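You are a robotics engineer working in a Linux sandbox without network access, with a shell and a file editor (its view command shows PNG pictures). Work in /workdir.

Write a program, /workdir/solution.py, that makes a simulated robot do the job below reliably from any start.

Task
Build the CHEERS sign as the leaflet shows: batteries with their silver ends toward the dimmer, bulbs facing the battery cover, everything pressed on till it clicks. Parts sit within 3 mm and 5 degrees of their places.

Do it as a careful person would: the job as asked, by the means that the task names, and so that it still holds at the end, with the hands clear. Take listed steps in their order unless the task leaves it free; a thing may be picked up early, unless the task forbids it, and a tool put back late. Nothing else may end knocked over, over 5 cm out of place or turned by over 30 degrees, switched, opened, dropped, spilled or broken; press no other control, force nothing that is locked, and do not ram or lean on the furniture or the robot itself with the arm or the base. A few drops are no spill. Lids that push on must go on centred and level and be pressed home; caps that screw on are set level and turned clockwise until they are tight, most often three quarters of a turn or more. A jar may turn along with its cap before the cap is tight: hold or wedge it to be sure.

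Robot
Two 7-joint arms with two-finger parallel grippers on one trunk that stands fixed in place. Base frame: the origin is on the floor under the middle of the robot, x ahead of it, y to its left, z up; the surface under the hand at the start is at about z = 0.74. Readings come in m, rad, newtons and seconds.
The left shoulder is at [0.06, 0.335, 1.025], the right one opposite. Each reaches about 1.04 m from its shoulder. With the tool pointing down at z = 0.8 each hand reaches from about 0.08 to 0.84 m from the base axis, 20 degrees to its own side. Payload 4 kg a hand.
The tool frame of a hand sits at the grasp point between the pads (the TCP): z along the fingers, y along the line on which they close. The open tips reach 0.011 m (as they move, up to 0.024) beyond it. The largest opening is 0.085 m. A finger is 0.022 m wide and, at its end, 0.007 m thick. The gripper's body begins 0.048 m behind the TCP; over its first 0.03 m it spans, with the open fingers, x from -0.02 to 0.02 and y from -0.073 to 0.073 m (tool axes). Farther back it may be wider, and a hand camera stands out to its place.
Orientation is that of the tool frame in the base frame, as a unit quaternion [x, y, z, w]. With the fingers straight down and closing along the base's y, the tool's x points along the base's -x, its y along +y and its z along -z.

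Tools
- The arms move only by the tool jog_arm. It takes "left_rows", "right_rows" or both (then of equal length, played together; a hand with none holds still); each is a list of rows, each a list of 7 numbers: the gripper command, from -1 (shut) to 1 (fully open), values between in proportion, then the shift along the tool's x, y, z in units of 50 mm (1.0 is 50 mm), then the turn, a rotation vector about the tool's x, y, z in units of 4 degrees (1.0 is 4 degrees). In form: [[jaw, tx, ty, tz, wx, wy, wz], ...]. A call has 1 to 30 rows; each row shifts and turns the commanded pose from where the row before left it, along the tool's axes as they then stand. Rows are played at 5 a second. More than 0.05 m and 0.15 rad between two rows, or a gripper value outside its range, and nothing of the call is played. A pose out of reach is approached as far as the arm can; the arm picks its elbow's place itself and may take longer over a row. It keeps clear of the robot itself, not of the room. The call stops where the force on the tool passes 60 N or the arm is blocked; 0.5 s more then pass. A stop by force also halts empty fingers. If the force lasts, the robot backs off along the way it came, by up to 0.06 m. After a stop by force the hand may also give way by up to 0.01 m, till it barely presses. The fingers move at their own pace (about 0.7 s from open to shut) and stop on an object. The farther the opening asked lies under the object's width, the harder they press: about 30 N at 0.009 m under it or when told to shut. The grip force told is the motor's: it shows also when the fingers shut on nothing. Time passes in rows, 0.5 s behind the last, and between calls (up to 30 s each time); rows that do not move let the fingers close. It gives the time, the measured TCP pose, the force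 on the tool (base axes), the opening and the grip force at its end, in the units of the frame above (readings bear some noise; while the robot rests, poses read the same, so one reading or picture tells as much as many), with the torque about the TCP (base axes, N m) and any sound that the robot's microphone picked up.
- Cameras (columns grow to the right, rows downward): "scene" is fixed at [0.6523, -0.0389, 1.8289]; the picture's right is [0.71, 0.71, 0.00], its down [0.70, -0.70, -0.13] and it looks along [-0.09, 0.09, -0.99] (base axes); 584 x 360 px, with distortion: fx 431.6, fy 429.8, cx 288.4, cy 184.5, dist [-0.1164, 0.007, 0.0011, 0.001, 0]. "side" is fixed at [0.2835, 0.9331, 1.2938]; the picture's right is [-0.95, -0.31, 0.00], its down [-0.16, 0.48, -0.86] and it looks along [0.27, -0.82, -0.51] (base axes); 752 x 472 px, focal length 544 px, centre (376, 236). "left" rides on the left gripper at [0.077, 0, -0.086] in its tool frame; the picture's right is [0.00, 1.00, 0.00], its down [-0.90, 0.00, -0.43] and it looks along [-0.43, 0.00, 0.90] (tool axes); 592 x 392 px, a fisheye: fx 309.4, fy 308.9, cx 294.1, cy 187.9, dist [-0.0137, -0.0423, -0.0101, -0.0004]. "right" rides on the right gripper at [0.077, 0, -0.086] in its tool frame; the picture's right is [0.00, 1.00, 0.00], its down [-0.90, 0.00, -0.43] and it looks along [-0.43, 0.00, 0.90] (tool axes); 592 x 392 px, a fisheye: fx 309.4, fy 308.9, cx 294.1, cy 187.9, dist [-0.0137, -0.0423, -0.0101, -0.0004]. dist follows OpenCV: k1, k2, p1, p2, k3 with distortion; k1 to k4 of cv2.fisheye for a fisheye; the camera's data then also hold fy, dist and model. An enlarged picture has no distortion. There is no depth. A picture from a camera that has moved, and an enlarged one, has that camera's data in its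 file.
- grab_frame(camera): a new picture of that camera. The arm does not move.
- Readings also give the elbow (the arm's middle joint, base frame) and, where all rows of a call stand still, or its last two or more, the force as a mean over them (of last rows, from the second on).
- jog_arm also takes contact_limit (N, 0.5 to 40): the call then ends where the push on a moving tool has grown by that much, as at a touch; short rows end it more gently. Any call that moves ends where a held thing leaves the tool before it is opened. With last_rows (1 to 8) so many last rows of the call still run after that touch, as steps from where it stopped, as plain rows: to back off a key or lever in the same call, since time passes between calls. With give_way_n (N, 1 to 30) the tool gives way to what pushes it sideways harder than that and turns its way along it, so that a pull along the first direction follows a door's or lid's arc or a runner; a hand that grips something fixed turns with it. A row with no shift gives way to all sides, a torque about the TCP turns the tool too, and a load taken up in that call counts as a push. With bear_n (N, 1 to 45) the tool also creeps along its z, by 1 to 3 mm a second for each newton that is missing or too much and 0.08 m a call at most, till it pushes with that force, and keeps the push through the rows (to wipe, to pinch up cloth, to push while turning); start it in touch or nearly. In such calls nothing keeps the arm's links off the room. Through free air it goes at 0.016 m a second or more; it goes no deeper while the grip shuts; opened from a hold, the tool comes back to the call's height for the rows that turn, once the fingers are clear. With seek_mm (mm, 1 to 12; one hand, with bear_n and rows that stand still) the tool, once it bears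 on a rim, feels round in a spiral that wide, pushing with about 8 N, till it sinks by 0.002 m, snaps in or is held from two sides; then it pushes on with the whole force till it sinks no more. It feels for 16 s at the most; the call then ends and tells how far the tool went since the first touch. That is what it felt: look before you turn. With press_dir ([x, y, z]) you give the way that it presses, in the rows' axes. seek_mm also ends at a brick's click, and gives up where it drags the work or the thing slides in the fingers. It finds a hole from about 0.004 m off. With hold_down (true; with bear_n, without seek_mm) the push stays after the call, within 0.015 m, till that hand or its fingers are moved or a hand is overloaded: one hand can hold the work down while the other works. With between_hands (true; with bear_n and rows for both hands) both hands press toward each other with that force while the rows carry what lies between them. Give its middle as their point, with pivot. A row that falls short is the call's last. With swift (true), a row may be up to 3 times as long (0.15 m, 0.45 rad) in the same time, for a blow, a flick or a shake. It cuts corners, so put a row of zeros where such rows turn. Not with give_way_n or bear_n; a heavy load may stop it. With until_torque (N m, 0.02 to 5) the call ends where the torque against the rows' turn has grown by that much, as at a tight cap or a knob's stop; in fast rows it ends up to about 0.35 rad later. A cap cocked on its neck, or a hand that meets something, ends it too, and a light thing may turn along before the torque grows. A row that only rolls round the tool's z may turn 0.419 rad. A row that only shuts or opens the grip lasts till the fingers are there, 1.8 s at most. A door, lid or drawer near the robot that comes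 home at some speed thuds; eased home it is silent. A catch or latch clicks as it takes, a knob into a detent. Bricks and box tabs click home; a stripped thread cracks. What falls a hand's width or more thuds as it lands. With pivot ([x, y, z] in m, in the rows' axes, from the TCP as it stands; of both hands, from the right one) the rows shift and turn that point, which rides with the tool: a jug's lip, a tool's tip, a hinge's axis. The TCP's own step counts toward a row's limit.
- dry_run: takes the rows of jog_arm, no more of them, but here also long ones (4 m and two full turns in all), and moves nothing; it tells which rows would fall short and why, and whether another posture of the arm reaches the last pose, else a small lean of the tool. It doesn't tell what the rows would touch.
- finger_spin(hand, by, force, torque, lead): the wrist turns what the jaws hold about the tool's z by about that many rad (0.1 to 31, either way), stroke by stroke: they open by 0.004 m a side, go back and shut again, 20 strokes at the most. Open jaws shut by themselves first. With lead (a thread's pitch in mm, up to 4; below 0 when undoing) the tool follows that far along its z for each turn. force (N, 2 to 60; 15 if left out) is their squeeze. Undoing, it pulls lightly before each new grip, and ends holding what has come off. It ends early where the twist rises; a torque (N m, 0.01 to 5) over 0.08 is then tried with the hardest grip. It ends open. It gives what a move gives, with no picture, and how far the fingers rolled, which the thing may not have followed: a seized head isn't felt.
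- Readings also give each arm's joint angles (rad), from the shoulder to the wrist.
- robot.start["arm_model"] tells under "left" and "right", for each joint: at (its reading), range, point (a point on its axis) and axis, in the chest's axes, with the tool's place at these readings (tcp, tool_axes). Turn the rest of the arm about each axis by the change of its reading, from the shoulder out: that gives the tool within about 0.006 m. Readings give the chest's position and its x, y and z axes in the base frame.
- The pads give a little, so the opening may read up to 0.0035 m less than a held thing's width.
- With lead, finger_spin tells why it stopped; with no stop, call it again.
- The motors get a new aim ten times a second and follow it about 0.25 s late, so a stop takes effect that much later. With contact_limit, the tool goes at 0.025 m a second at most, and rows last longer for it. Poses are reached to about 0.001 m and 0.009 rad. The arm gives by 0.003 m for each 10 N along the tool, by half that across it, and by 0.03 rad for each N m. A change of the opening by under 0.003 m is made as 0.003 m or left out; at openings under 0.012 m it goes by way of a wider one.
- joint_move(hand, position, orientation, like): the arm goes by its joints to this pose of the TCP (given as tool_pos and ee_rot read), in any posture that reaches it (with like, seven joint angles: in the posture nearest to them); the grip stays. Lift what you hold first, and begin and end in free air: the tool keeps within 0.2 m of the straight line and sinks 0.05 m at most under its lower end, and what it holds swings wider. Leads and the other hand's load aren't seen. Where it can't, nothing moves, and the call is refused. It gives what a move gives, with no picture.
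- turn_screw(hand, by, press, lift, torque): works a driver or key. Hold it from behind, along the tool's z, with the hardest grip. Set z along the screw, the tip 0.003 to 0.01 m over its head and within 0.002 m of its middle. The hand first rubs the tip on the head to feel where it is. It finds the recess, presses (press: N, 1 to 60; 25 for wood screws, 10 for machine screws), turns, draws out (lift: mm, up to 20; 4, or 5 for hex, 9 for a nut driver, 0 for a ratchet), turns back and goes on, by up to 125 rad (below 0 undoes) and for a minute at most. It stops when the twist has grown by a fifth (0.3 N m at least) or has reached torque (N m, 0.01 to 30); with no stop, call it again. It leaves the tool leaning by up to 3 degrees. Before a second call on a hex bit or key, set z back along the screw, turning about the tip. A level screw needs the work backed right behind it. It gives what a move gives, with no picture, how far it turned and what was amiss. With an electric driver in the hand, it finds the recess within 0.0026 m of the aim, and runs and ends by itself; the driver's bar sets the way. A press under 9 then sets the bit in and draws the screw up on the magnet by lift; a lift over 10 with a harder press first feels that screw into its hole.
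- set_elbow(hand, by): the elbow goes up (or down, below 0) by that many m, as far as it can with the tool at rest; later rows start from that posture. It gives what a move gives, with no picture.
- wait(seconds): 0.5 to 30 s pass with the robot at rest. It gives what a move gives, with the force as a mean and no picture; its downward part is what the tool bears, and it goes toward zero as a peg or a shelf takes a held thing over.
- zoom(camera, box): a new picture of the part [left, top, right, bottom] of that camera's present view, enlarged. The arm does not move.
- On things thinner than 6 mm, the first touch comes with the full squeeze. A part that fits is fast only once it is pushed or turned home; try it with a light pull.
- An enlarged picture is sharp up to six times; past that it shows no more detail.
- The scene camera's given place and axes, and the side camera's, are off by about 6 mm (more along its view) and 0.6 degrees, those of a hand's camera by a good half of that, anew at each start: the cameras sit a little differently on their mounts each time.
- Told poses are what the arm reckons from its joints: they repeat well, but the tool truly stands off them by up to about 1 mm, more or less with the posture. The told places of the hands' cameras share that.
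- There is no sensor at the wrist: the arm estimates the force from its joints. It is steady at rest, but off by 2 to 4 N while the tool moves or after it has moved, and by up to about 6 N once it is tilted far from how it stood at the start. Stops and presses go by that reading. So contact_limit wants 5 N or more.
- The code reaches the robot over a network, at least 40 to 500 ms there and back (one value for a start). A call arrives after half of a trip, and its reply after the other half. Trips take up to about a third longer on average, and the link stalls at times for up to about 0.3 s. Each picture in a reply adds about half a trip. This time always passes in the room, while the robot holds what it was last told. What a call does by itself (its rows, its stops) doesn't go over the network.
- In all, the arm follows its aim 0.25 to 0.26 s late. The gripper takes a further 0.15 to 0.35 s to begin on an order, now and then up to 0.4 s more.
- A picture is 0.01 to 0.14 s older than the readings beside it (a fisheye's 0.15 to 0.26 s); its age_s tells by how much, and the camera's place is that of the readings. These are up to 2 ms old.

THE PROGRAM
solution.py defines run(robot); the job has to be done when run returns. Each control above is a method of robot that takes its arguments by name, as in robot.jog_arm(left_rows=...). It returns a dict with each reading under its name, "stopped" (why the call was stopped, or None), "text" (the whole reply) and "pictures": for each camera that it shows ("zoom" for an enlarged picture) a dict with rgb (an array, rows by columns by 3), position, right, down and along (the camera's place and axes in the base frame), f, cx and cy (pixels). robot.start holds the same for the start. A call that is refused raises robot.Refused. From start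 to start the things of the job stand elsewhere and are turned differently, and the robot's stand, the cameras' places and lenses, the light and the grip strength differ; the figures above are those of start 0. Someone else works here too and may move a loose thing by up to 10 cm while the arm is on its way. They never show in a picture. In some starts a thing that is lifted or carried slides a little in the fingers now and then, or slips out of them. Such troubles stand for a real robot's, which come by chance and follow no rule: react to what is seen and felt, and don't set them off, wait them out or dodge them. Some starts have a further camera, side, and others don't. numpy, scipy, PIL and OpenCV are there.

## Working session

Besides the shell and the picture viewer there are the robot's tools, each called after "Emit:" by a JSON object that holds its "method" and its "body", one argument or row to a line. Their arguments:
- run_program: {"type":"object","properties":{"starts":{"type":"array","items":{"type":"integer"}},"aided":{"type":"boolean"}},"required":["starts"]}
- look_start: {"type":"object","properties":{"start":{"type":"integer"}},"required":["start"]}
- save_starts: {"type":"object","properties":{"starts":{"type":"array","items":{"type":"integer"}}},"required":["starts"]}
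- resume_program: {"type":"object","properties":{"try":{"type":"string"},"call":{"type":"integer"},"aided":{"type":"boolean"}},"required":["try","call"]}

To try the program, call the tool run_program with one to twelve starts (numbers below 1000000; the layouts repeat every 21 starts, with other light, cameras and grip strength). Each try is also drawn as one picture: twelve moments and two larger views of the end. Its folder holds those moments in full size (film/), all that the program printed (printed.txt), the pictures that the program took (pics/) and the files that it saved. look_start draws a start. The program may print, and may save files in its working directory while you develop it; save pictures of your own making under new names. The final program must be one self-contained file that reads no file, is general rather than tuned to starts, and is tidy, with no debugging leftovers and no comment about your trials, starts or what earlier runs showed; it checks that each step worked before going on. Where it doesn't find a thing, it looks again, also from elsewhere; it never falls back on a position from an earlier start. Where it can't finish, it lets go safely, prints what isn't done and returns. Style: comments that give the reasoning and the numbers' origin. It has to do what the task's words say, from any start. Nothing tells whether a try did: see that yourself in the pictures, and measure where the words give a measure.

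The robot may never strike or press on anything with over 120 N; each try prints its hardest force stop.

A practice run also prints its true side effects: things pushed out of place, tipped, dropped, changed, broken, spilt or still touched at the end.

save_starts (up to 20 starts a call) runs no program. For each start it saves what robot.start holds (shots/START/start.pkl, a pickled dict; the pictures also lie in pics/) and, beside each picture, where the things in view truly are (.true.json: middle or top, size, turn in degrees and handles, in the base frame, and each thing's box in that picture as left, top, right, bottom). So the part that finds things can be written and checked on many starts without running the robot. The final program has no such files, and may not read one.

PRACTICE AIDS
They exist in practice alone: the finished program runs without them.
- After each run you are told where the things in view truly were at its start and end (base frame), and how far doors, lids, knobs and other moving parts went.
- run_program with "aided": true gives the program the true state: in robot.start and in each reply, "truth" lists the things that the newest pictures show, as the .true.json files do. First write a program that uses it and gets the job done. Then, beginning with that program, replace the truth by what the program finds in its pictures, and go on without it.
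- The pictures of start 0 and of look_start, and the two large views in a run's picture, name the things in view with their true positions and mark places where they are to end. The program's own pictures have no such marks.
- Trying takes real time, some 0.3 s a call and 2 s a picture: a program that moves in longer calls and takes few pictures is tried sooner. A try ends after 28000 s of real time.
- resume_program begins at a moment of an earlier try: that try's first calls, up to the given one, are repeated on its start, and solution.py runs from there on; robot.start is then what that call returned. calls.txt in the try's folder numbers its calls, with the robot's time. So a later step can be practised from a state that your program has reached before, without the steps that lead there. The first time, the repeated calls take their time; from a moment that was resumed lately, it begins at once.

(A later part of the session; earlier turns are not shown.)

```bash
cd /workdir && cat src/p6_planner.py
```

```text
# ------------------------------------------------------------------------------------------
# Planning: how a part is held, by which hand, and where it is put down on the way.
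# ------------------------------------------------------------------------------------------

@dataclass(frozen=True)
class Pinch:
    """Two opposite faces of a part that the pads can close on."""
    middle: tuple       # between the pads, in the part's frame
    axis: int           # along which the fingers close
    width: float
    depths: tuple       # how far the tips may reach past the middle, the best first
    cost: float = 0     # of using it rather than the surest one
    fitting: float = 0  # the tool's greatest slant when fitting the part; 0: only for carrying
    leeway: float = 7   # how far from the middle the pads may then be


def figure_pinches(height, shoulders, spines):
    return [Pinch((0, -0.7, 50), 1, 17.5, (10,), fitting=20),   # bulbs and back
            Pinch((0, 0, 13), 0, 47, (8, 3.5, 1.5)),            # the foot's ends, to stand it up
            Pinch((0, 0, shoulders), 0, 44, (7, 4, 1), 2),
            *[Pinch((x, 0, height / 2), 2, height, (7, 4, 1), 2.5) for x in spines]]


# The holder leaves a gap of 28 for a finger of 22, so a battery goes in with little slant.
PINCHES = {
    **{kind: figure_pinches(76, 58, (0,)) for kind in "CESR"},
    "H": figure_pinches(76, 58, (-14, 14)),
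    "shamrock": figure_pinches(72.5, 44, (0,)),
    "battery": [Pinch((0, 0, 0), 1, 14, (5.3, 4, 2.5), fitting=10, leeway=2.5),
                *[Pinch((0, 0, z), 1, 14, (5.3, 4, 2.5), abs(z) / 12) for z in (-16, -8, 8, 16)],
                *[Pinch((0, y, 0.3), 2, 50, (5.3, 3.5, 1.8), 2 + abs(y) / 5) for y in (-5, 0, 5)]],
    "cover": [Pinch((0, 0, 14), 1, 31, (8, 4), fitting=20),
              *[Pinch((x, 0, 14), 1, 31, (8, 4), 1) for x in (-45, 45)]],
    "knob": [Pinch((0, 0, 10), 1, 22.4, (7, 4, 2), fitting=28),
             *[Pinch((0, 0, z), 1, 22.4, (3, 1.5), 1) for z in (4, 13)]],   # to turn it over
}


@lru_cache(maxsize=None)
def gripper_skin(opening, width):
    """Points on the gripper. The fingers are as long as when they have closed to width; the
    hand's boxes are 4 larger all round, which its coarser points need."""
    tip = fingertip(width)
    return np.vstack([skin(*box, 3) for box in finger_boxes(opening, tip)]
                     + [skin(*(np.sort(box) + (-4, 4)), 10) for box in hand_boxes(opening, tip)])


@lru_cache(maxsize=None)
def thing_skin(kind):
    return skin(*BOUNDS[kind], 8)


class Relief:
    """The height of whatever is on the table, on a 1 mm grid, widened by a margin. Since the
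    hand comes and goes straight down and up, a pose that is above the relief can be reached."""
    CORNER = np.array([0, -800])

    def __init__(self, things, margin, under=None):
        self.height = np.full((1200, 1800), TABLE_Z, np.float32) if under is None else under.height.copy()
        for thing in things:
            for _, corners in SHAPES[thing.kind]:
                corners = carry(thing.pose, corners)
                hull = cv2.convexHull(np.round(corners[:, :2] - self.CORNER)[:, ::-1].astype(np.int32))
                left, top = np.maximum(hull.min((0, 1)) - margin - 1, 0)
                right, bottom = np.maximum(hull.max((0, 1)) + margin + 2, 0)
                window = self.height[top:bottom, left:right]
                if window.size:
                    patch = cv2.fillConvexPoly(np.zeros(window.shape, np.uint8), hull - (left, top), 1)
                    window[grown(patch, margin) & (window < corners[:, 2].max())] = corners[:, 2].max()

    def clearance(self, poses, points):
        points = carry(poses, points)
        row, column = np.moveaxis((points[..., :2] - self.CORNER + 0.5).astype(int), -1, 0)
        return (points[..., 2] - self.height[row.clip(0, 1199), column.clip(0, 1799)]).min()


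@dataclass
class Grasp:
    arm: Arm
    thing: Thing
    pinch: Pinch
    opening: float       # of the fingers, while they come and go
    tool: np.ndarray     # the tool's pose when it closes
    grip: np.ndarray     # the thing's pose in the tool's frame
    joints: np.ndarray = None   # the posture above it
    cost: float = 0
    skim: float = 1.5    # the tips' least height over what lies below: poses are good to about 1
    trusted: bool = True   # the grip is known well enough for fitting

    def can_fit(self, seat):
        """The pads must push it in about straight, and near enough to where they were meant to."""
        tool, off_centre = seat @ inv(self.grip), carry(self.grip, np.array(self.pinch.middle, float))[0, 0]
        return (self.trusted and slant(tool) < self.pinch.fitting and abs(tool[2, 1]) < 0.12
                and abs(off_centre) < self.pinch.leeway)

    def can_set_down(self, rest):
        """Beyond about 60 degrees of slant the boxes on the wrist touch the table."""
        tool = rest @ inv(self.grip)
        return slant(tool) < 63 and abs(tool[2, 1]) < 0.3 and carry(tool, self.skin)[:, 2].min() > self.skim

    @property
    def skin(self):
        return gripper_skin(self.opening, self.pinch.width)

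    @property
    def laden_skin(self):
        return np.vstack([self.skin, carry(self.grip, thing_skin(self.thing.kind))])


@dataclass
class Move:
    grasp: Grasp
    target: np.ndarray   # the thing's pose at the end
    joints: np.ndarray   # the posture above that
    final: bool          # the target is the thing's seat, not a stop on the table
    cost: float


class Planner:
    # Room left round other things, and between each open pad and the part: ample if it can be had.
    # The third figure is the greatest cost of a pinch that is allowed: a tight spot is the lesser evil.
    CARE = ((9, 7, 1.9), (4, 5, 1.9), (2, 3.5, 1.9), (4, 5, 9), (2, 3.5, 9), (1, 2.5, 9))
    HOVER = 65    # above a grasp; the tips then clear a standing figure, and the camera sees it
    # The idle arm waits with its hand 260 before its shoulder and 250 over the table.
    PARKED = np.array([0, -0.05, 0, 2.1, 0, 1.09, 0])

    def __init__(self, arms, table):
        self.arms, self.table = arms, table
        # Where something has gone wrong in the present step: grasps, and spots to put a thing down.
        self.spoilt_tools, self.spoilt_spots = [], []

    def aversion(self, tool):
        """A cost that makes a second try differ from the first, and rules out a third alike."""
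        alike = sum(norm(tool[:3, 3] - other[:3, 3]) < 15 and np.trace(tool.T[:3, :3] @ other[:3, :3]) > 2.96
                    for other in self.spoilt_tools)   # that trace means 11 degrees
        return 3 * alike if alike < 2 else np.inf

    def other(self, arm):
        return self.arms[1 - self.arms.index(arm)]

    def room(self, arm, joints, idle):
        """The room that postures have to spare, between the links' middle lines and: the other
        arm, the columns under the shoulders, and the table's ends (a wall may stand 100 beyond)."""
        links, others = arm.chain(joints)[1][:, 2:], self.other(arm).chain(idle)[1][0]
        room = np.minimum(norm(links[:, :, None] - others).min((1, 2)) - 220, links[:, 4:, 0].min(1) - 230)
        if self.table.base:
            room = np.minimum(room, 635 - abs(links[..., 1] - self.table.base.pose[1, 3]).max(1))
        return room

    @staticmethod
    def strain(joints, start):
        """Low for an elbow that is up and bent, a wrist that isn't twisted, and a short way."""
        return (joints[..., 2] ** 2 + 0.3 * joints[..., 4] ** 2 + 3 * np.maximum(0.7 - joints[..., 3], 0)
                + 0.25 * abs(joints - start).max(-1))

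    def posture(self, arm, tool, lift=0.0, start=None):
        """The best posture at lift above a tool pose from which the arm can go down to it."""
        if norm(tool[:3, 3] - arm.HAND * tool[:3, 2] - arm.shoulder) > 730:
            return None
        low, high = arm.postures(tool), arm.postures(raised(tool, lift))
        fits = abs(low - high).max(1) < 1
        if fits.any():
            fits &= np.minimum(self.room(arm, low, self.PARKED), self.room(arm, high, self.PARKED)) > 0
        strain = np.where(fits, self.strain(high, arm.joints if start is None else start), np.inf)
        return high[np.argmin(strain)] if fits.any() else None

    def airspace(self, without=None):
        """The relief that a travelling hand keeps above."""
        return Relief([thing for thing in self.table.things if thing is not without], 14)

    def lift(self, tool, points, airspace):
        return max(self.HOVER, 20 - airspace.clearance(tool, points))

    def way(self, arm, goal, points, airspace):
        """Postures that lead to the goal: straight there if that is free, else with the arm
        raised at the shoulder, else by ever wider detours."""
        ends, up = np.array([arm.joints, goal]), -np.eye(7)[1]
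        dice = np.random.default_rng(0)
        detours = [[], *(ends + rise * up for rise in (0.08, 0.16, 0.28)),
                   *(np.clip(ends + 0.25 * up + dice.normal(0, spread, (2, 7)), arm.LOWEST, arm.HIGHEST)
                     for spread in np.linspace(0.05, 0.6, 600))]
        # A start that is already too close may be left, but must not get any worse.
        idle = self.other(arm).joints
        least_height = min(10, airspace.clearance(arm.chain(arm.joints)[0], points) - 1)
        least_room = min(-25, self.room(arm, arm.joints, idle)[0] - 5)
        for detour in detours:
            way = [arm.joints, *detour, goal]
            path = np.vstack([np.linspace(a, b, 3 + int(abs(b - a).max() / 0.03)) for a, b in zip(way, way[1:])])
            if (self.room(arm, path, idle).min() > least_room
                    and airspace.clearance(arm.chain(path)[0], points[::3]) > least_height):
                return [stop for a, b in zip(way, way[1:]) for stop in self.legs(arm, a, b)]
        raise Setback("there is no free way for the arm")

    def legs(self, arm, start, goal):
        """joint_move takes the even way only if the tool stays near the straight line (200 aside,
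        50 under), so a way is halved till it does, with room to spare."""
        places = arm.chain(np.linspace(start, goal, 21))[0][:, :3, 3]
        if (norm(places - np.linspace(places[0], places[-1], 21)).max() < 130
                and places[:, 2].min() > places[[0, -1], 2].min() - 30):
            return [goal]
        return self.legs(arm, start, (start + goal) / 2) + self.legs(arm, (start + goal) / 2, goal)

    def viewpoint(self, arm, point, distance, yaw, look_ahead):
        """A posture from which the hand's camera sees a point: as nearly as can be from the
        given distance, with the given yaw and that many degrees off the vertical."""
        airspace, wishes = self.airspace(), itertools.product(range(-180, 180, 20), range(-20, 41, 10))
        for more_yaw, more_ahead in sorted(wishes, key=lambda wish: abs(wish[0]) + 2 * abs(wish[1])):
            # The camera sits at (77, 0, -86) and looks 25.5 degrees off the fingers.
            tool = turn("z", yaw + more_yaw) @ turn("y", 25.5 - look_ahead - more_ahead) @ DOWN
            tool = shift(*point) @ tool @ turn("y", -25.5) @ shift(z=-distance) @ turn("y", 25.5) \
                @ shift(-77, 0, 86)
            joints = self.posture(arm, tool)
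            if joints is not None and airspace.clearance(tool, gripper_skin(85, 0)) > 25:
                return joints
        return None

    def holds(self, thing, pinches):
        """(cost, pinch, tool pose at the pinch's middle, the thing's pose once it is held) for each way
        of coming at a thing from above. The tool may swing about the closing line, and lean sideways
        a little to reach farther. A thin thing then rights itself; a wide one jams as it lay."""
        for pinch, twin, side in itertools.product(pinches, twins(thing.kind), (1, -1)):
            pose = thing.pose @ twin
            across = side * pose[:3, pinch.axis]
            if abs(across[2]) > 0.7 or side < 0 and thing.kind in SYMMETRY:
                continue
            along = np.cross(across, (0, 0, -1)) / norm(across[:2])
            frame = shift(*carry(pose, np.array(pinch.middle, float))[0])
            frame[:3, :3] = np.c_[along, across, np.cross(along, across)]
            leans = (0,) if thing.kind == "knob" else (0, 6, -6, 11, -11, 16, -16)
            for swing, lean in itertools.product((0, 8, 16, 24, 33, 42, 52), leans):
                leaning = frame @ turn("x", lean)
                held = leaning @ inv(frame) @ pose if pinch.width < 20 else pose
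                cost = pinch.cost + (swing / 30) ** 2 + abs(lean) / 3 + 3 * abs(across[2])
                for pitch in {swing, -swing}:
                    yield cost, pinch, leaning @ turn("y", pitch), held

    def grasps(self, thing, pinches, gap, relief, airspace, useful):
        """The grasps that are free and within reach, the best first. useful(grasp) sorts out
        those that are of no use afterwards."""
        found = []
        for cost, pinch, middle, held in sorted(self.holds(thing, pinches), key=lambda hold: hold[0]):
            if len(found) > 12 and cost > min(grasp.cost for grasp in found) + 2:
                break
            for arm in self.arms:
                if norm(middle[:3, 3] - (arm.HAND + 20) * middle[:3, 2] - arm.shoulder) > 740:
                    continue
                for depth in pinch.depths:
                    tool = middle @ shift(z=depth - fingertip(pinch.width))
                    grasp = Grasp(arm, thing, pinch, min(pinch.width + 2 * gap, 85), tool, inv(tool) @ held,
                                  trusted=not thing.askew)
                    if useful(grasp) and relief.clearance(grasp.tool, grasp.skin) > grasp.skim:
                        lift = self.lift(grasp.tool, grasp.laden_skin, airspace)
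                        grasp.joints = self.posture(arm, grasp.tool, lift)
                        if grasp.joints is not None and self.aversion(grasp.tool) < np.inf:
                            grasp.cost = cost + self.aversion(grasp.tool) + self.strain(grasp.joints, arm.joints)
                            found.append(grasp)
                        break
        return sorted(found, key=lambda grasp: grasp.cost)

    def refresh(self, grasp, planned):
        """Carry a grasp over from the pose that it was planned for to the thing's latest one."""
        thing = grasp.thing
        tool = min((thing.pose @ twin @ inv(planned) @ grasp.tool for twin in twins(thing.kind)),
                   key=lambda tool: norm(untwist(inv(grasp.tool) @ tool)))
        change = untwist(inv(grasp.tool) @ tool)
        relief = Relief(self.table.things, 1)
        if (norm(change[:3]) > 12 or norm(change[3:]) > 8 or relief.clearance(tool, grasp.skin) < 0.5
                or self.posture(grasp.arm, tool) is None):
            raise Setback(f"the {thing.kind} lies otherwise than was thought")
        grasp.tool = tool

    def placings(self, grasp, targets, relief, airspace, final):
        """The moves that bring a grasped thing to some of these poses, the easiest first."""
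        moves = []
        for target in targets:
            tool = target @ inv(grasp.grip)
            if relief.clearance(tool, grasp.skin) > grasp.skim:
                lift = self.lift(tool, grasp.laden_skin, airspace)
                joints = self.posture(grasp.arm, tool, lift, grasp.joints)
                if joints is not None:
                    cost = grasp.cost + self.strain(joints, grasp.joints)
                    moves.append(Move(grasp, target, joints, final, cost))
        return sorted(moves, key=lambda move: move.cost)

    def stops(self, kind, rest, near, airspace):
        """For each free spot before or beside the base, the poses that a thing can take there."""
        base = self.table.base.pose[:3, 3]
        spots = [np.array([x, y]) for x in base[0] + np.arange(-240, 1, 30)
                 for y in base[1] + np.arange(-440, 441, 40) if x > 330]
        spots = [spot for spot in spots if all(norm(spot - other) > 80 for other in self.spoilt_spots[-3:])]
        for spot in sorted(spots, key=lambda spot: norm((spot - (base[0] - 160, near)) * (1.5, 1))):
            poses = [shift(*spot, TABLE_Z) @ turn("z", yaw) @ rest for yaw in range(0, 360, 30)]
            poses = [pose for pose in poses if airspace.clearance(pose, thing_skin(kind)) > -5]
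            if poses:
                yield poses

    def surroundings(self, thing, margin):
        """Reliefs of all other things: for the fingers, for travelling, and for fitting (there the
        fingers belong close to the base, and to the neighbours)."""
        others = [other for other in self.table.things if other is not thing]
        return (Relief(others, margin), self.airspace(thing),
                Relief([other for other in others if other is not self.table.base], 2))

    def route(self, thing, seat, moves, care, around, held=None):
        """The first of so many moves that bring a thing to its seat, or None. With no seat, any
        free spot will do. held is the grasp if the thing is in a hand already."""
        (_, gap, dearest), (others, airspace, on_base) = care, around

        def grasps(pinches, useful):
            if held:
                return [held] if held.pinch in pinches and useful(held) else []
            pinches = [pinch for pinch in pinches if pinch.cost <= dearest]
            return self.grasps(thing, pinches, gap, Relief([thing], 1, others), airspace, useful)

        if moves == 1 and seat is not None:
            found, seats = [], [seat @ twin for twin in twins(thing.kind)]
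            for grasp in grasps([pinch for pinch in PINCHES[thing.kind] if pinch.fitting],
                                lambda grasp: grasp.can_fit(seat)):
                if not found or grasp.cost < min(move.cost for move in found):
                    found += self.placings(grasp, seats, on_base, airspace, True)
            return min(found, key=lambda move: move.cost, default=None)
        # The move before the fitting leaves the thing the way up in which it is fitted. Any other
        # leaves it as it lies, or as it hangs in the hand if that is all that can be done.
        rests = sorted(RESTS[thing.kind], key=lambda rest: -rest[2, :3] @ thing.pose[2, :3])
        if moves == 2:
            rests = RESTS[thing.kind][:1]
        elif not held:
            rests = rests[:1]
        elif seat is None:
            rests += lying(thing.kind, DOWN @ shift(*-held.grip[:3, 3]) @ held.grip)
        near = thing.middle[1] if seat is None else (thing.middle[1] + 2 * seat[1, 3]) / 3
        for rest in rests:
            found = grasps(PINCHES[thing.kind], lambda grasp: grasp.can_set_down(rest))
            for i, grasp in enumerate(found):
                if sum(earlier.arm is grasp.arm for earlier in found[:i]) > 2:
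                    continue
                for poses in itertools.islice(self.stops(thing.kind, rest, near, airspace), 40):
                    for move in self.placings(grasp, poses, others, airspace, False)[:4]:
                        there = Thing(thing.kind, move.target)
                        if seat is None or self.route(there, seat, moves - 1, care, around):
                            return move
        return None

    def onward(self, held, seat):
        """The move for a thing that is in the hand already."""
        goals = [(seat, moves) for moves in (1, 2, 3) if seat is not None] + [(None, 1)]
        for (seat, moves), care in itertools.product(goals, self.CARE[:2]):
            if move := self.route(held.thing, seat, moves, care, self.surroundings(held.thing, care[0]), held):
                return move
        return None

    def plan(self, kind, seat):
        """The next move toward having a thing of this kind on its seat, or None."""
        known = sorted((thing for thing in self.table.loose() if thing.match > Table.LIKELY),
                       key=lambda thing: (thing.match < 0.72, norm(thing.middle - seat[:3, 3])))
        things, counts = [thing for thing in known if thing.kind == kind], (1, 2, 3)
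        # What has fallen on the base is in the way, and is cleared off first.
        if fallen := [thing for thing in known if self.table.support(thing) == BASE_TOP]:
            things, counts, seat = fallen, (1,), None
        for care, moves, thing in itertools.product(self.CARE, counts, things):
            if move := self.route(thing, seat, moves, care, self.surroundings(thing, care[0])):
                return move
        # It is hemmed in: a neighbour has to go.
        for care, thing, other in itertools.product(self.CARE, things, known):
            if other is not thing and norm(other.middle - thing.middle) < 110:
                if move := self.route(other, None, 1, care, self.surroundings(other, care[0])):
                    return move
        return None
```

```bash
cd /workdir && cat src/p7_job.py
```

```text
# ------------------------------------------------------------------------------------------
# The job.
# ------------------------------------------------------------------------------------------

# The leaflet's steps in their order: each part with its seat in the base's frame. A battery's
# z, its silver end, points along the base's x to the dimmer; the figures' -y faces the cover.
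STEPS = [*[("battery", shift(*holder, BASE_TOP + 11) @ turn("y", 90)) for holder in HOLDERS],
         ("cover", shift(*HOLDERS[1], BASE_TOP)),
         ("knob", shift(*DIMMER, BASE_TOP)),
         *[(kind, shift(*socket, BASE_TOP))
           for kind, socket in zip(["shamrock", *"CHEERS", "shamrock"], SOCKETS)]]


class Job:
    ZOOM = [134, 10, 454, 330]   # the fisheye's middle: 70 degrees wide, the fingers at the bottom
    TOUCH = 6                    # N; the force reading wanders by 2 to 4 N in a move
    # How high above its seat a part that is out of line comes to rest: on the holder's dividers,
    # on the holder itself, on the shaft, or (a figure) on the pins.
    RIMS = {"battery": 15, "cover": 19, "knob": 11}

    def __init__(self, robot):
        self.robot = robot
        self.arms = [Arm(robot, side) for side in ("left", "right")]
        self.table = Table(kind for kind, _ in STEPS)
        self.planner = Planner(self.arms, self.table)
        self.held = None      # the grasp, while a thing is in a hand
        self.looks = 0        # since the base was last seen whole
        self.unfound = set()  # kinds that have been looked for in vain

    # ---- Getting about ---------------------------------------------------------------------

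    def outline(self, arm):
        """The points of a hand and its load, and the relief that they have to stay above."""
        if self.held and self.held.arm is arm:
            return self.held.laden_skin, self.planner.airspace(self.held.thing)
        return gripper_skin(round(arm.opening), 0), self.planner.airspace()

    def go(self, arm, joints):
        if abs(arm.joints - joints).max() > 0.02:
            self.rise(arm)
            for stop in self.planner.way(arm, joints, *self.outline(arm)):
                reply = arm.swing(stop)
                self.check_hold()
                if reply["stopped"]:
                    raise Setback(reply["stopped"])

    def travel(self, arm, joints):
        """One arm works at a time; the other is parked first."""
        other = self.planner.other(arm)
        if abs(other.joints - Planner.PARKED).max() > 0.2:
            self.go(other, Planner.PARKED)
        self.go(arm, joints)

    def rise(self, arm, at_least=0.0):
        """Straight up, till the hand is above everything near it."""
        points, airspace = self.outline(arm)
        height = max(at_least, 20 - airspace.clearance(arm.pose, points))
        if height > 3:
            arm.jog(raised(arm.pose, min(height, 130)), 12)

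    def lower(self, arm, goal, expected=0):
        """Sideways to above a pose, then slowly down till it is reached or something is touched,
        as is expected below the given height. Returns how far above the pose the tool stopped."""
        height = arm.pose[2, 3] - goal[2, 3]
        arm.jog(raised(goal, height), 10)
        for _ in range(6):
            # A long descent strays by up to 1.5, so it is aimed again shortly before the end.
            stop = 25 if height > 40 else 0
            reply = arm.jog(raised(goal, stop), 2.5, contact_limit=self.TOUCH)
            before, height = height, arm.pose[2, 3] - goal[2, 3]
            # A stray force reading also stops the tool, but doesn't keep it from going on.
            if (height < expected or before - height < 4) if reply["stopped"] else not stop:
                break
        self.check_hold()
        return height

    # ---- Looking ---------------------------------------------------------------------------

    def picture(self, arm):
        arm.note(self.robot.wait(seconds=0.5))   # a picture is up to 0.26 s older than its pose
        self.check_hold()
        picture = self.robot.zoom(camera=arm.side, box=self.ZOOM)["pictures"]["zoom"]
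        return View(picture, arm.pose, arm.mount, arm.solids(False) + self.planner.other(arm).solids(True))

    def look(self, arm):
        """Take a picture, and bring the base, the load and the loose things up to date by it."""
        view = self.picture(arm)
        # Glare can also hide the base, so a view doesn't count against one that has just found it.
        self.looks += 1
        if not self.table.follow_base(view) and self.looks > 3:
            self.rise(arm)
            self.locate_base(arm)
            raise Setback("the base did not look as expected, and has been located anew")
        if self.held and self.held.thing.kind != "knob":   # which is too pale to be made out there
            self.measure_grip(view)
        self.table.update(view)
        return view

    def visit(self, arm, point, distance, yaw=0, look_ahead=0):
        """Go to where a point is seen, if there is such a place. yaw counts from the wrist's
        easiest position, in which the camera is on the far side of the hand."""
        bearing = heading(np.subtract(point, arm.shoulder))
        joints = self.planner.viewpoint(arm, point, distance, bearing + 180 + yaw, look_ahead)
        if joints is not None:
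            self.travel(arm, joints)
        return joints is not None

    def locate_base(self, arm):
        """Find the base from high above, starting with the middle of the space before the robot."""
        for x, y in ((580, 150), (580, 0), (580, 300), (480, 150), (680, 150), (580, -150)):
            if self.visit(arm, (x, y, TABLE_Z), 480, look_ahead=-5):
                view = self.picture(arm)
                if self.table.find_base(view):
                    self.looks = 0
                    return view
        raise Setback("the base is not to be seen")

    def calibrate(self, arm):
        """A hand's camera sits some 4 mm and 0.4 degrees off its told pose. Views of the base
        from opposite sides, slants and distances tell that error from the base's own place."""
        views, base = [self.locate_base(arm)], self.table.base
        point = base.middle + (0, np.clip(arm.shoulder[1] - base.middle[1], -130, 130), 0)
        for yaw, look_ahead in ((-75, 25), (0, -15), (75, 25)):
            if self.visit(arm, point, 210, yaw, look_ahead):
                views.append(self.picture(arm))
        before = base.pose, arm.mount.pose
        adjust(views, self.table.things, [Freedom(base, shift(*base.middle), (10, 10, 0, 0, 0, 3)),
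                                          Freedom(arm.mount, arm.mount.pose, (4, 4, 6, 0.4, 0.4, 0.4))],
               (12, 8, 5, 3, 1.5, 1))
        if min(view.judge(base, self.table.things)[1] for view in views) < Table.LIKELY:
            base.pose, arm.mount.pose = before
            raise Setback("the views of the base don't agree")

    def find_leaflet(self):
        """It is of interest only as the one tall thing near the parts."""
        arm, base = self.arms[0], self.table.base
        for behind, distance, look_ahead in ((190, 430, -35), (240, 480, -45), (130, 380, -25)):
            views = [self.picture(arm) for side in (-50, 50)
                     if self.visit(arm, base.middle + (behind, side, 0), distance, 0, look_ahead)]
            if leaflet := len(views) == 2 and sighted_leaflet(*views, base):
                return self.table.things.append(leaflet)
        print("No leaflet is to be seen behind the base.")

    def survey(self, round_):
        """Where to look, from how far and with what yaw, to see all of the table. Each further
        round does it from nearer and from other sides."""
        spots = [(140, 0), (140, 340), (-130, 340), (-130, 0), (-130, -340), (140, -340)]
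        if round_:
            spots = [(x * (-1) ** row, 440 - 220 * row) for row in range(5) for x in (190, 0, -190)]
        return [(self.table.base.middle + (x, y, 0), 320 if round_ else 400, (0, 60, -60)[round_ % 3])
                for x, y in spots]

    def nearer_first(self, point):
        return sorted(self.arms, key=lambda arm: norm(point - arm.shoulder))

    def inspect(self, point, distance, yaw=0):
        for arm in self.nearer_first(point):
            if self.visit(arm, point, distance, yaw, look_ahead=-10 if point[0] > 620 else 5):
                return self.look(arm)
        return None

    def identify(self, thing):
        """Look squarely at a figure's face, or down on a battery, to learn which way round it is."""
        standing = thing.kind in FIGURES and abs(thing.pose[2, 1]) < 0.5
        for arm, yaw in itertools.product(self.nearer_first(thing.middle), (0, 180, 30, 210)):
            yaw += heading(thing.pose[:3, 1]) - heading(thing.middle - arm.shoulder)
            if self.visit(arm, thing.middle, 220, yaw, look_ahead=55 * standing):
                self.look(arm)
            if thing.sided or thing not in self.table.things:
                return
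        raise Setback(f"it can't be seen which way round the {thing.kind} is")

    def examine(self, kind, place):
        """Look at a place from three sides, to make out a part that may lie there in any pose."""
        for arm in self.nearer_first(place):
            views = [self.look(arm) for yaw, look_ahead in ((-70, 22), (70, 22), (0, -8))
                     if self.visit(arm, place, 230, yaw, look_ahead)]
            if len(views) > 1:
                return self.table.reconstruct(views, kind, place)

    def search(self, kind, rounds, done):
        """Look for a part till done() holds: round where it was last seen, then everywhere. After
        each stage, whatever has its colour and was not made out is examined."""
        stages = [self.survey(round_) for round_ in range(rounds)]
        if kind in self.table.last_seen:
            point = np.r_[self.table.last_seen.pop(kind)[:2], TABLE_Z]
            stages[:0] = [[(point, 330, 0)], [(point, 380, 80)]]
        for stage in stages:
            self.table.puzzles = []
            for sight in stage:
                self.inspect(*sight)
                if done():
                    return True
            places = [thing.middle for thing in self.table.loose(kind) if thing.match < Table.SURE]
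            places += [place for colour, place in self.table.puzzles if colour == COLOURS[kind]]
            for _ in range(3):
                if places:
                    self.examine(kind, places[0])
                    places = [place for place in places if norm(place - places[0]) > 60]
                    if done():
                        return True
        return False

    def take_stock(self):
        """A part whose place isn't known could be knocked over, or have another put on top of it."""
        for kind in self.table.lacking():
            if kind in self.table.lacking() and kind not in self.unfound:
                if not self.search(kind, 2, lambda: kind not in self.table.lacking()):
                    self.unfound.add(kind)
        self.unfound &= set(self.table.lacking())

    # ---- Holding ---------------------------------------------------------------------------

    def check_hold(self):
        """The fingers close further once a thing has slipped out."""
        grasp = self.held
        if grasp:
            grasp.thing.pose = grasp.arm.pose @ grasp.grip
            if grasp.arm.width < grasp.pinch.width - 8 and not grasp.arm.clicked:
                self.table.forget(grasp.thing)
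                self.held = self.table.carried = None
                grasp.arm.set_opening(85)
                raise Setback(f"the {grasp.thing.kind} has slipped out of the fingers")

    def measure_grip(self, view):
        """The pads fix a thing across them, but it can slide down between them, without turning.
        One picture tells such a slide badly, so it is believed only where it fits much better."""
        grasp, things = self.held, self.table.things
        thing, tool = grasp.thing, grasp.arm.pose
        before, fall, fits = thing.pose, tool[:3, :3] @ (tool[2, :3] * (-1, 0, -1)), []
        for slide in (0, 4, 8, 13, 19, 26, 33, 40):
            thing.pose = shift(*slide * fall) @ before
            frame = shift(*thing.middle - tool[:3, 3]) @ tool
            miss = adjust([view], things, [Freedom(thing, frame, (3, 1, min(slide, 1), 0.3, 0.3, 0.3))],
                          (5, 3, 1.5, 1))
            fits.append((miss * (1.3 if slide else 1), thing.pose))
            if miss < 0.5:
                break
        _, thing.pose = min(fits, key=lambda fit: fit[0])
        grasp.grip = inv(tool) @ thing.pose
        if view.judge(thing, things)[1] < Table.LIKELY:
            grasp.trusted = False

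    def take(self, grasp):
        arm, thing = grasp.arm, grasp.thing
        place, planned = thing.middle, thing.pose
        self.travel(arm, grasp.joints)
        arm.set_opening(max(grasp.opening, 60))   # so that the fingers hide less
        view = self.look(arm)
        # It may have been moved, or have been taken for something else from afar.
        thing = min(self.table.loose(thing.kind), key=lambda it: norm(it.middle - place), default=None)
        if thing is None or norm(thing.middle - place) > 12:
            raise Setback(f"the {grasp.thing.kind} is not where it was")
        if not thing.examined and min(thing.match, view.judge(thing, self.table.things)[1]) < 0.75:
            thing.match = min(thing.match, 0.75)
            return self.examine(thing.kind, thing.middle)
        grasp.thing = thing
        self.planner.refresh(grasp, planned)
        arm.set_opening(grasp.opening)
        thing.examined = False
        if self.lower(arm, grasp.tool) > 2:
            raise Setback(f"the fingers met something on their way to the {thing.kind}")
        grasp.grip = shift(*(inv(arm.pose) @ grasp.tool)[:3, 3] * (1, 0, 1)) @ grasp.grip
        arm.set_opening(0)
        if abs(arm.width - grasp.pinch.width) > 4.5:
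            arm.set_opening(grasp.opening)
            raise Setback(f"the fingers did not close on the {thing.kind} as they should")
        # From here on a touch ends each descent, so the tips may come right down to the table.
        self.held, self.table.carried, grasp.skim, arm.clicked = grasp, thing, -2.5, False
        thing.match, thing.askew = 1, False
        self.rise(arm, Planner.HOVER)
        self.check_hold()

    def let_go(self):
        grasp, arm = self.held, self.held.arm
        grasp.thing.pose = arm.pose @ grasp.grip
        arm.set_opening(grasp.opening)
        self.held = self.table.carried = None
        self.rise(arm, Planner.HOVER)

    def set_down(self, move):
        grasp, arm = move.grasp, move.grasp.arm
        self.travel(arm, move.joints)
        self.look(arm)
        others, airspace, _ = self.planner.surroundings(grasp.thing, 1)
        if not (self.planner.placings(grasp, [move.target], others, airspace, False)
                and others.clearance(move.target, thing_skin(grasp.thing.kind)) > -5):
            raise Setback("the spot is taken, or the part has slid too far in the fingers")
        # An early touch is either something on that spot or, if it comes again, the table itself
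        # under a part that hangs lower than is thought.
        if self.lower(arm, raised(move.target @ inv(grasp.grip), -4), 6) > 9 and grasp.trusted:
            grasp.trusted = False
            raise Setback(f"the {grasp.thing.kind} met something above the table")
        self.let_go()
        grasp.thing.pose = move.target

    def unload(self):
        """Put the load on any free spot, or else gently on whatever is under it."""
        grasp = self.held
        if move := self.planner.onward(grasp, None):
            return self.set_down(move)
        self.check_hold()
        self.lower(grasp.arm, raised(grasp.arm.pose, TABLE_Z - grasp.thing.bottom))
        self.let_go()

    def fit(self, move, seat):
        """Line the held part up with its seat by pictures that show both, and press it home."""
        grasp, arm, base = move.grasp, move.grasp.arm, self.table.base
        thing, rim = grasp.thing, self.RIMS.get(grasp.thing.kind, 10)
        seat = min((seat @ twin for twin in twins(thing.kind)),
                   key=lambda pose: norm(untwist(inv(base.pose @ pose) @ move.target)[3:]))

        def aim():
            self.look(arm)
            if not grasp.can_fit(base.pose @ seat):
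                raise Setback(f"the {thing.kind} has slid too far in the fingers")
            return base.pose @ seat @ inv(grasp.grip)

        self.travel(arm, move.joints)
        self.lower(arm, raised(aim(), rim + 8))
        for attempt in range(3):
            goal = aim()
            height = self.lower(arm, goal, rim + 2)
            # Pushed down on one end, a battery or the cover would only swing in the fingers.
            if height < (rim - 3 if thing.kind in ("battery", "cover") else rim + 8):
                if not arm.clicked and (height > rim - 3 or attempt):
                    arm.press(25, seek_mm=3 + attempt)
                arm.press(25 + 5 * attempt)
            if arm.clicked:
                self.let_go()
                return self.table.fix(thing, seat)
            self.check_hold()
            arm.jog(raised(arm.pose, max(goal[2, 3] + rim + 8 - arm.pose[2, 3], 5)), 5)
        grasp.trusted, thing.sided = False, 0   # so that it is put down, looked at and grasped anew
        raise Setback(f"the {thing.kind} does not click home")

    def confirm(self, thing, arm):
        """A click tells that a part is fast; a picture has to show that it is so in its own place."""
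        for yaw in (None, 0, 70, -70):
            view = self.look(arm) if yaw is None else self.inspect(thing.middle, 240, yaw)
            if view:
                middle = thing.middle
                adjust([view], self.table.things, [sliding(thing, 2, 2)], (5, 3, 1.5, 1))
                there = view.judge(thing, self.table.things)[1] > 0.5 and norm(thing.middle - middle) < 3
                self.table.carry_fitted()
                if there:
                    return
        raise Setback(f"the {thing.kind} has clicked, but is not seen in its place")

    # ---- The steps -------------------------------------------------------------------------

    def persist(self, action, tries):
        """Repeat an action, drawing back after each setback, till it goes through."""
        for left in reversed(range(tries)):
            try:
                return action()
            except (Setback, self.robot.Refused) as setback:
                print(f"Setback: {setback}")
                if not left:
                    raise
                for arm in self.arms:
                    self.rise(arm)

    def build(self, kind, seat):
        """Bring one part to its seat, by as many moves as that takes."""
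        planner = self.planner
        planner.spoilt_tools, planner.spoilt_spots = [], []

        def advance():
            for _ in range(12):
                if not self.held:
                    self.take_stock()
                goal = self.table.base.pose @ seat
                if self.held:
                    move = planner.onward(self.held, goal if self.held.thing.kind == kind else None)
                    if move is None:
                        self.unload()
                    elif move.final:
                        self.fit(move, seat)
                        return move.grasp
                    else:
                        with self.noting(planner.spoilt_spots, move.target[:2, 3]):
                            self.set_down(move)
                elif (move := planner.plan(kind, goal)) is None:
                    if not self.search(kind, 4, lambda: planner.plan(kind, goal)):
                        raise Impasse(f"no {kind} is to be seen where it can be taken")
                elif move.final and not move.grasp.thing.sided:
                    self.identify(move.grasp.thing)
                else:
                    with self.noting(planner.spoilt_tools, move.grasp.tool):
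                        self.take(move.grasp)
            raise Setback(f"the {kind} comes no nearer to its place")

        grasp = self.persist(advance, 14)
        self.persist(lambda: self.confirm(grasp.thing, grasp.arm), 3)

    @contextmanager
    def noting(self, spoilt, item):
        """Put an item on a list if there is a setback."""
        try:
            yield
        except (Setback, self.robot.Refused):
            spoilt.append(item)
            raise

    def prepare(self):
        for arm in reversed(self.arms):
            self.persist(lambda: self.calibrate(arm), 3)
        self.persist(self.find_leaflet, 3)
        for sight in self.survey(0):
            self.persist(lambda: self.inspect(*sight), 3)

    def clear_away(self):
        """Leave nothing in the fingers, and take both hands away."""
        if self.held:
            self.unload()
        for arm in self.arms:
            self.go(arm, Planner.PARKED)


def run(robot):
    job, to_do = Job(robot), list(STEPS)
    try:
        job.prepare()
        while to_do:
            job.build(*to_do[0])
            to_do.pop(0)
    except (Setback, Impasse, robot.Refused) as reason:
        print(f"Giving up, as {reason}. Not done: " + ", ".join(kind for kind, _ in to_do))
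    with suppress(Setback, robot.Refused):
        job.persist(job.clear_away, 3)
```

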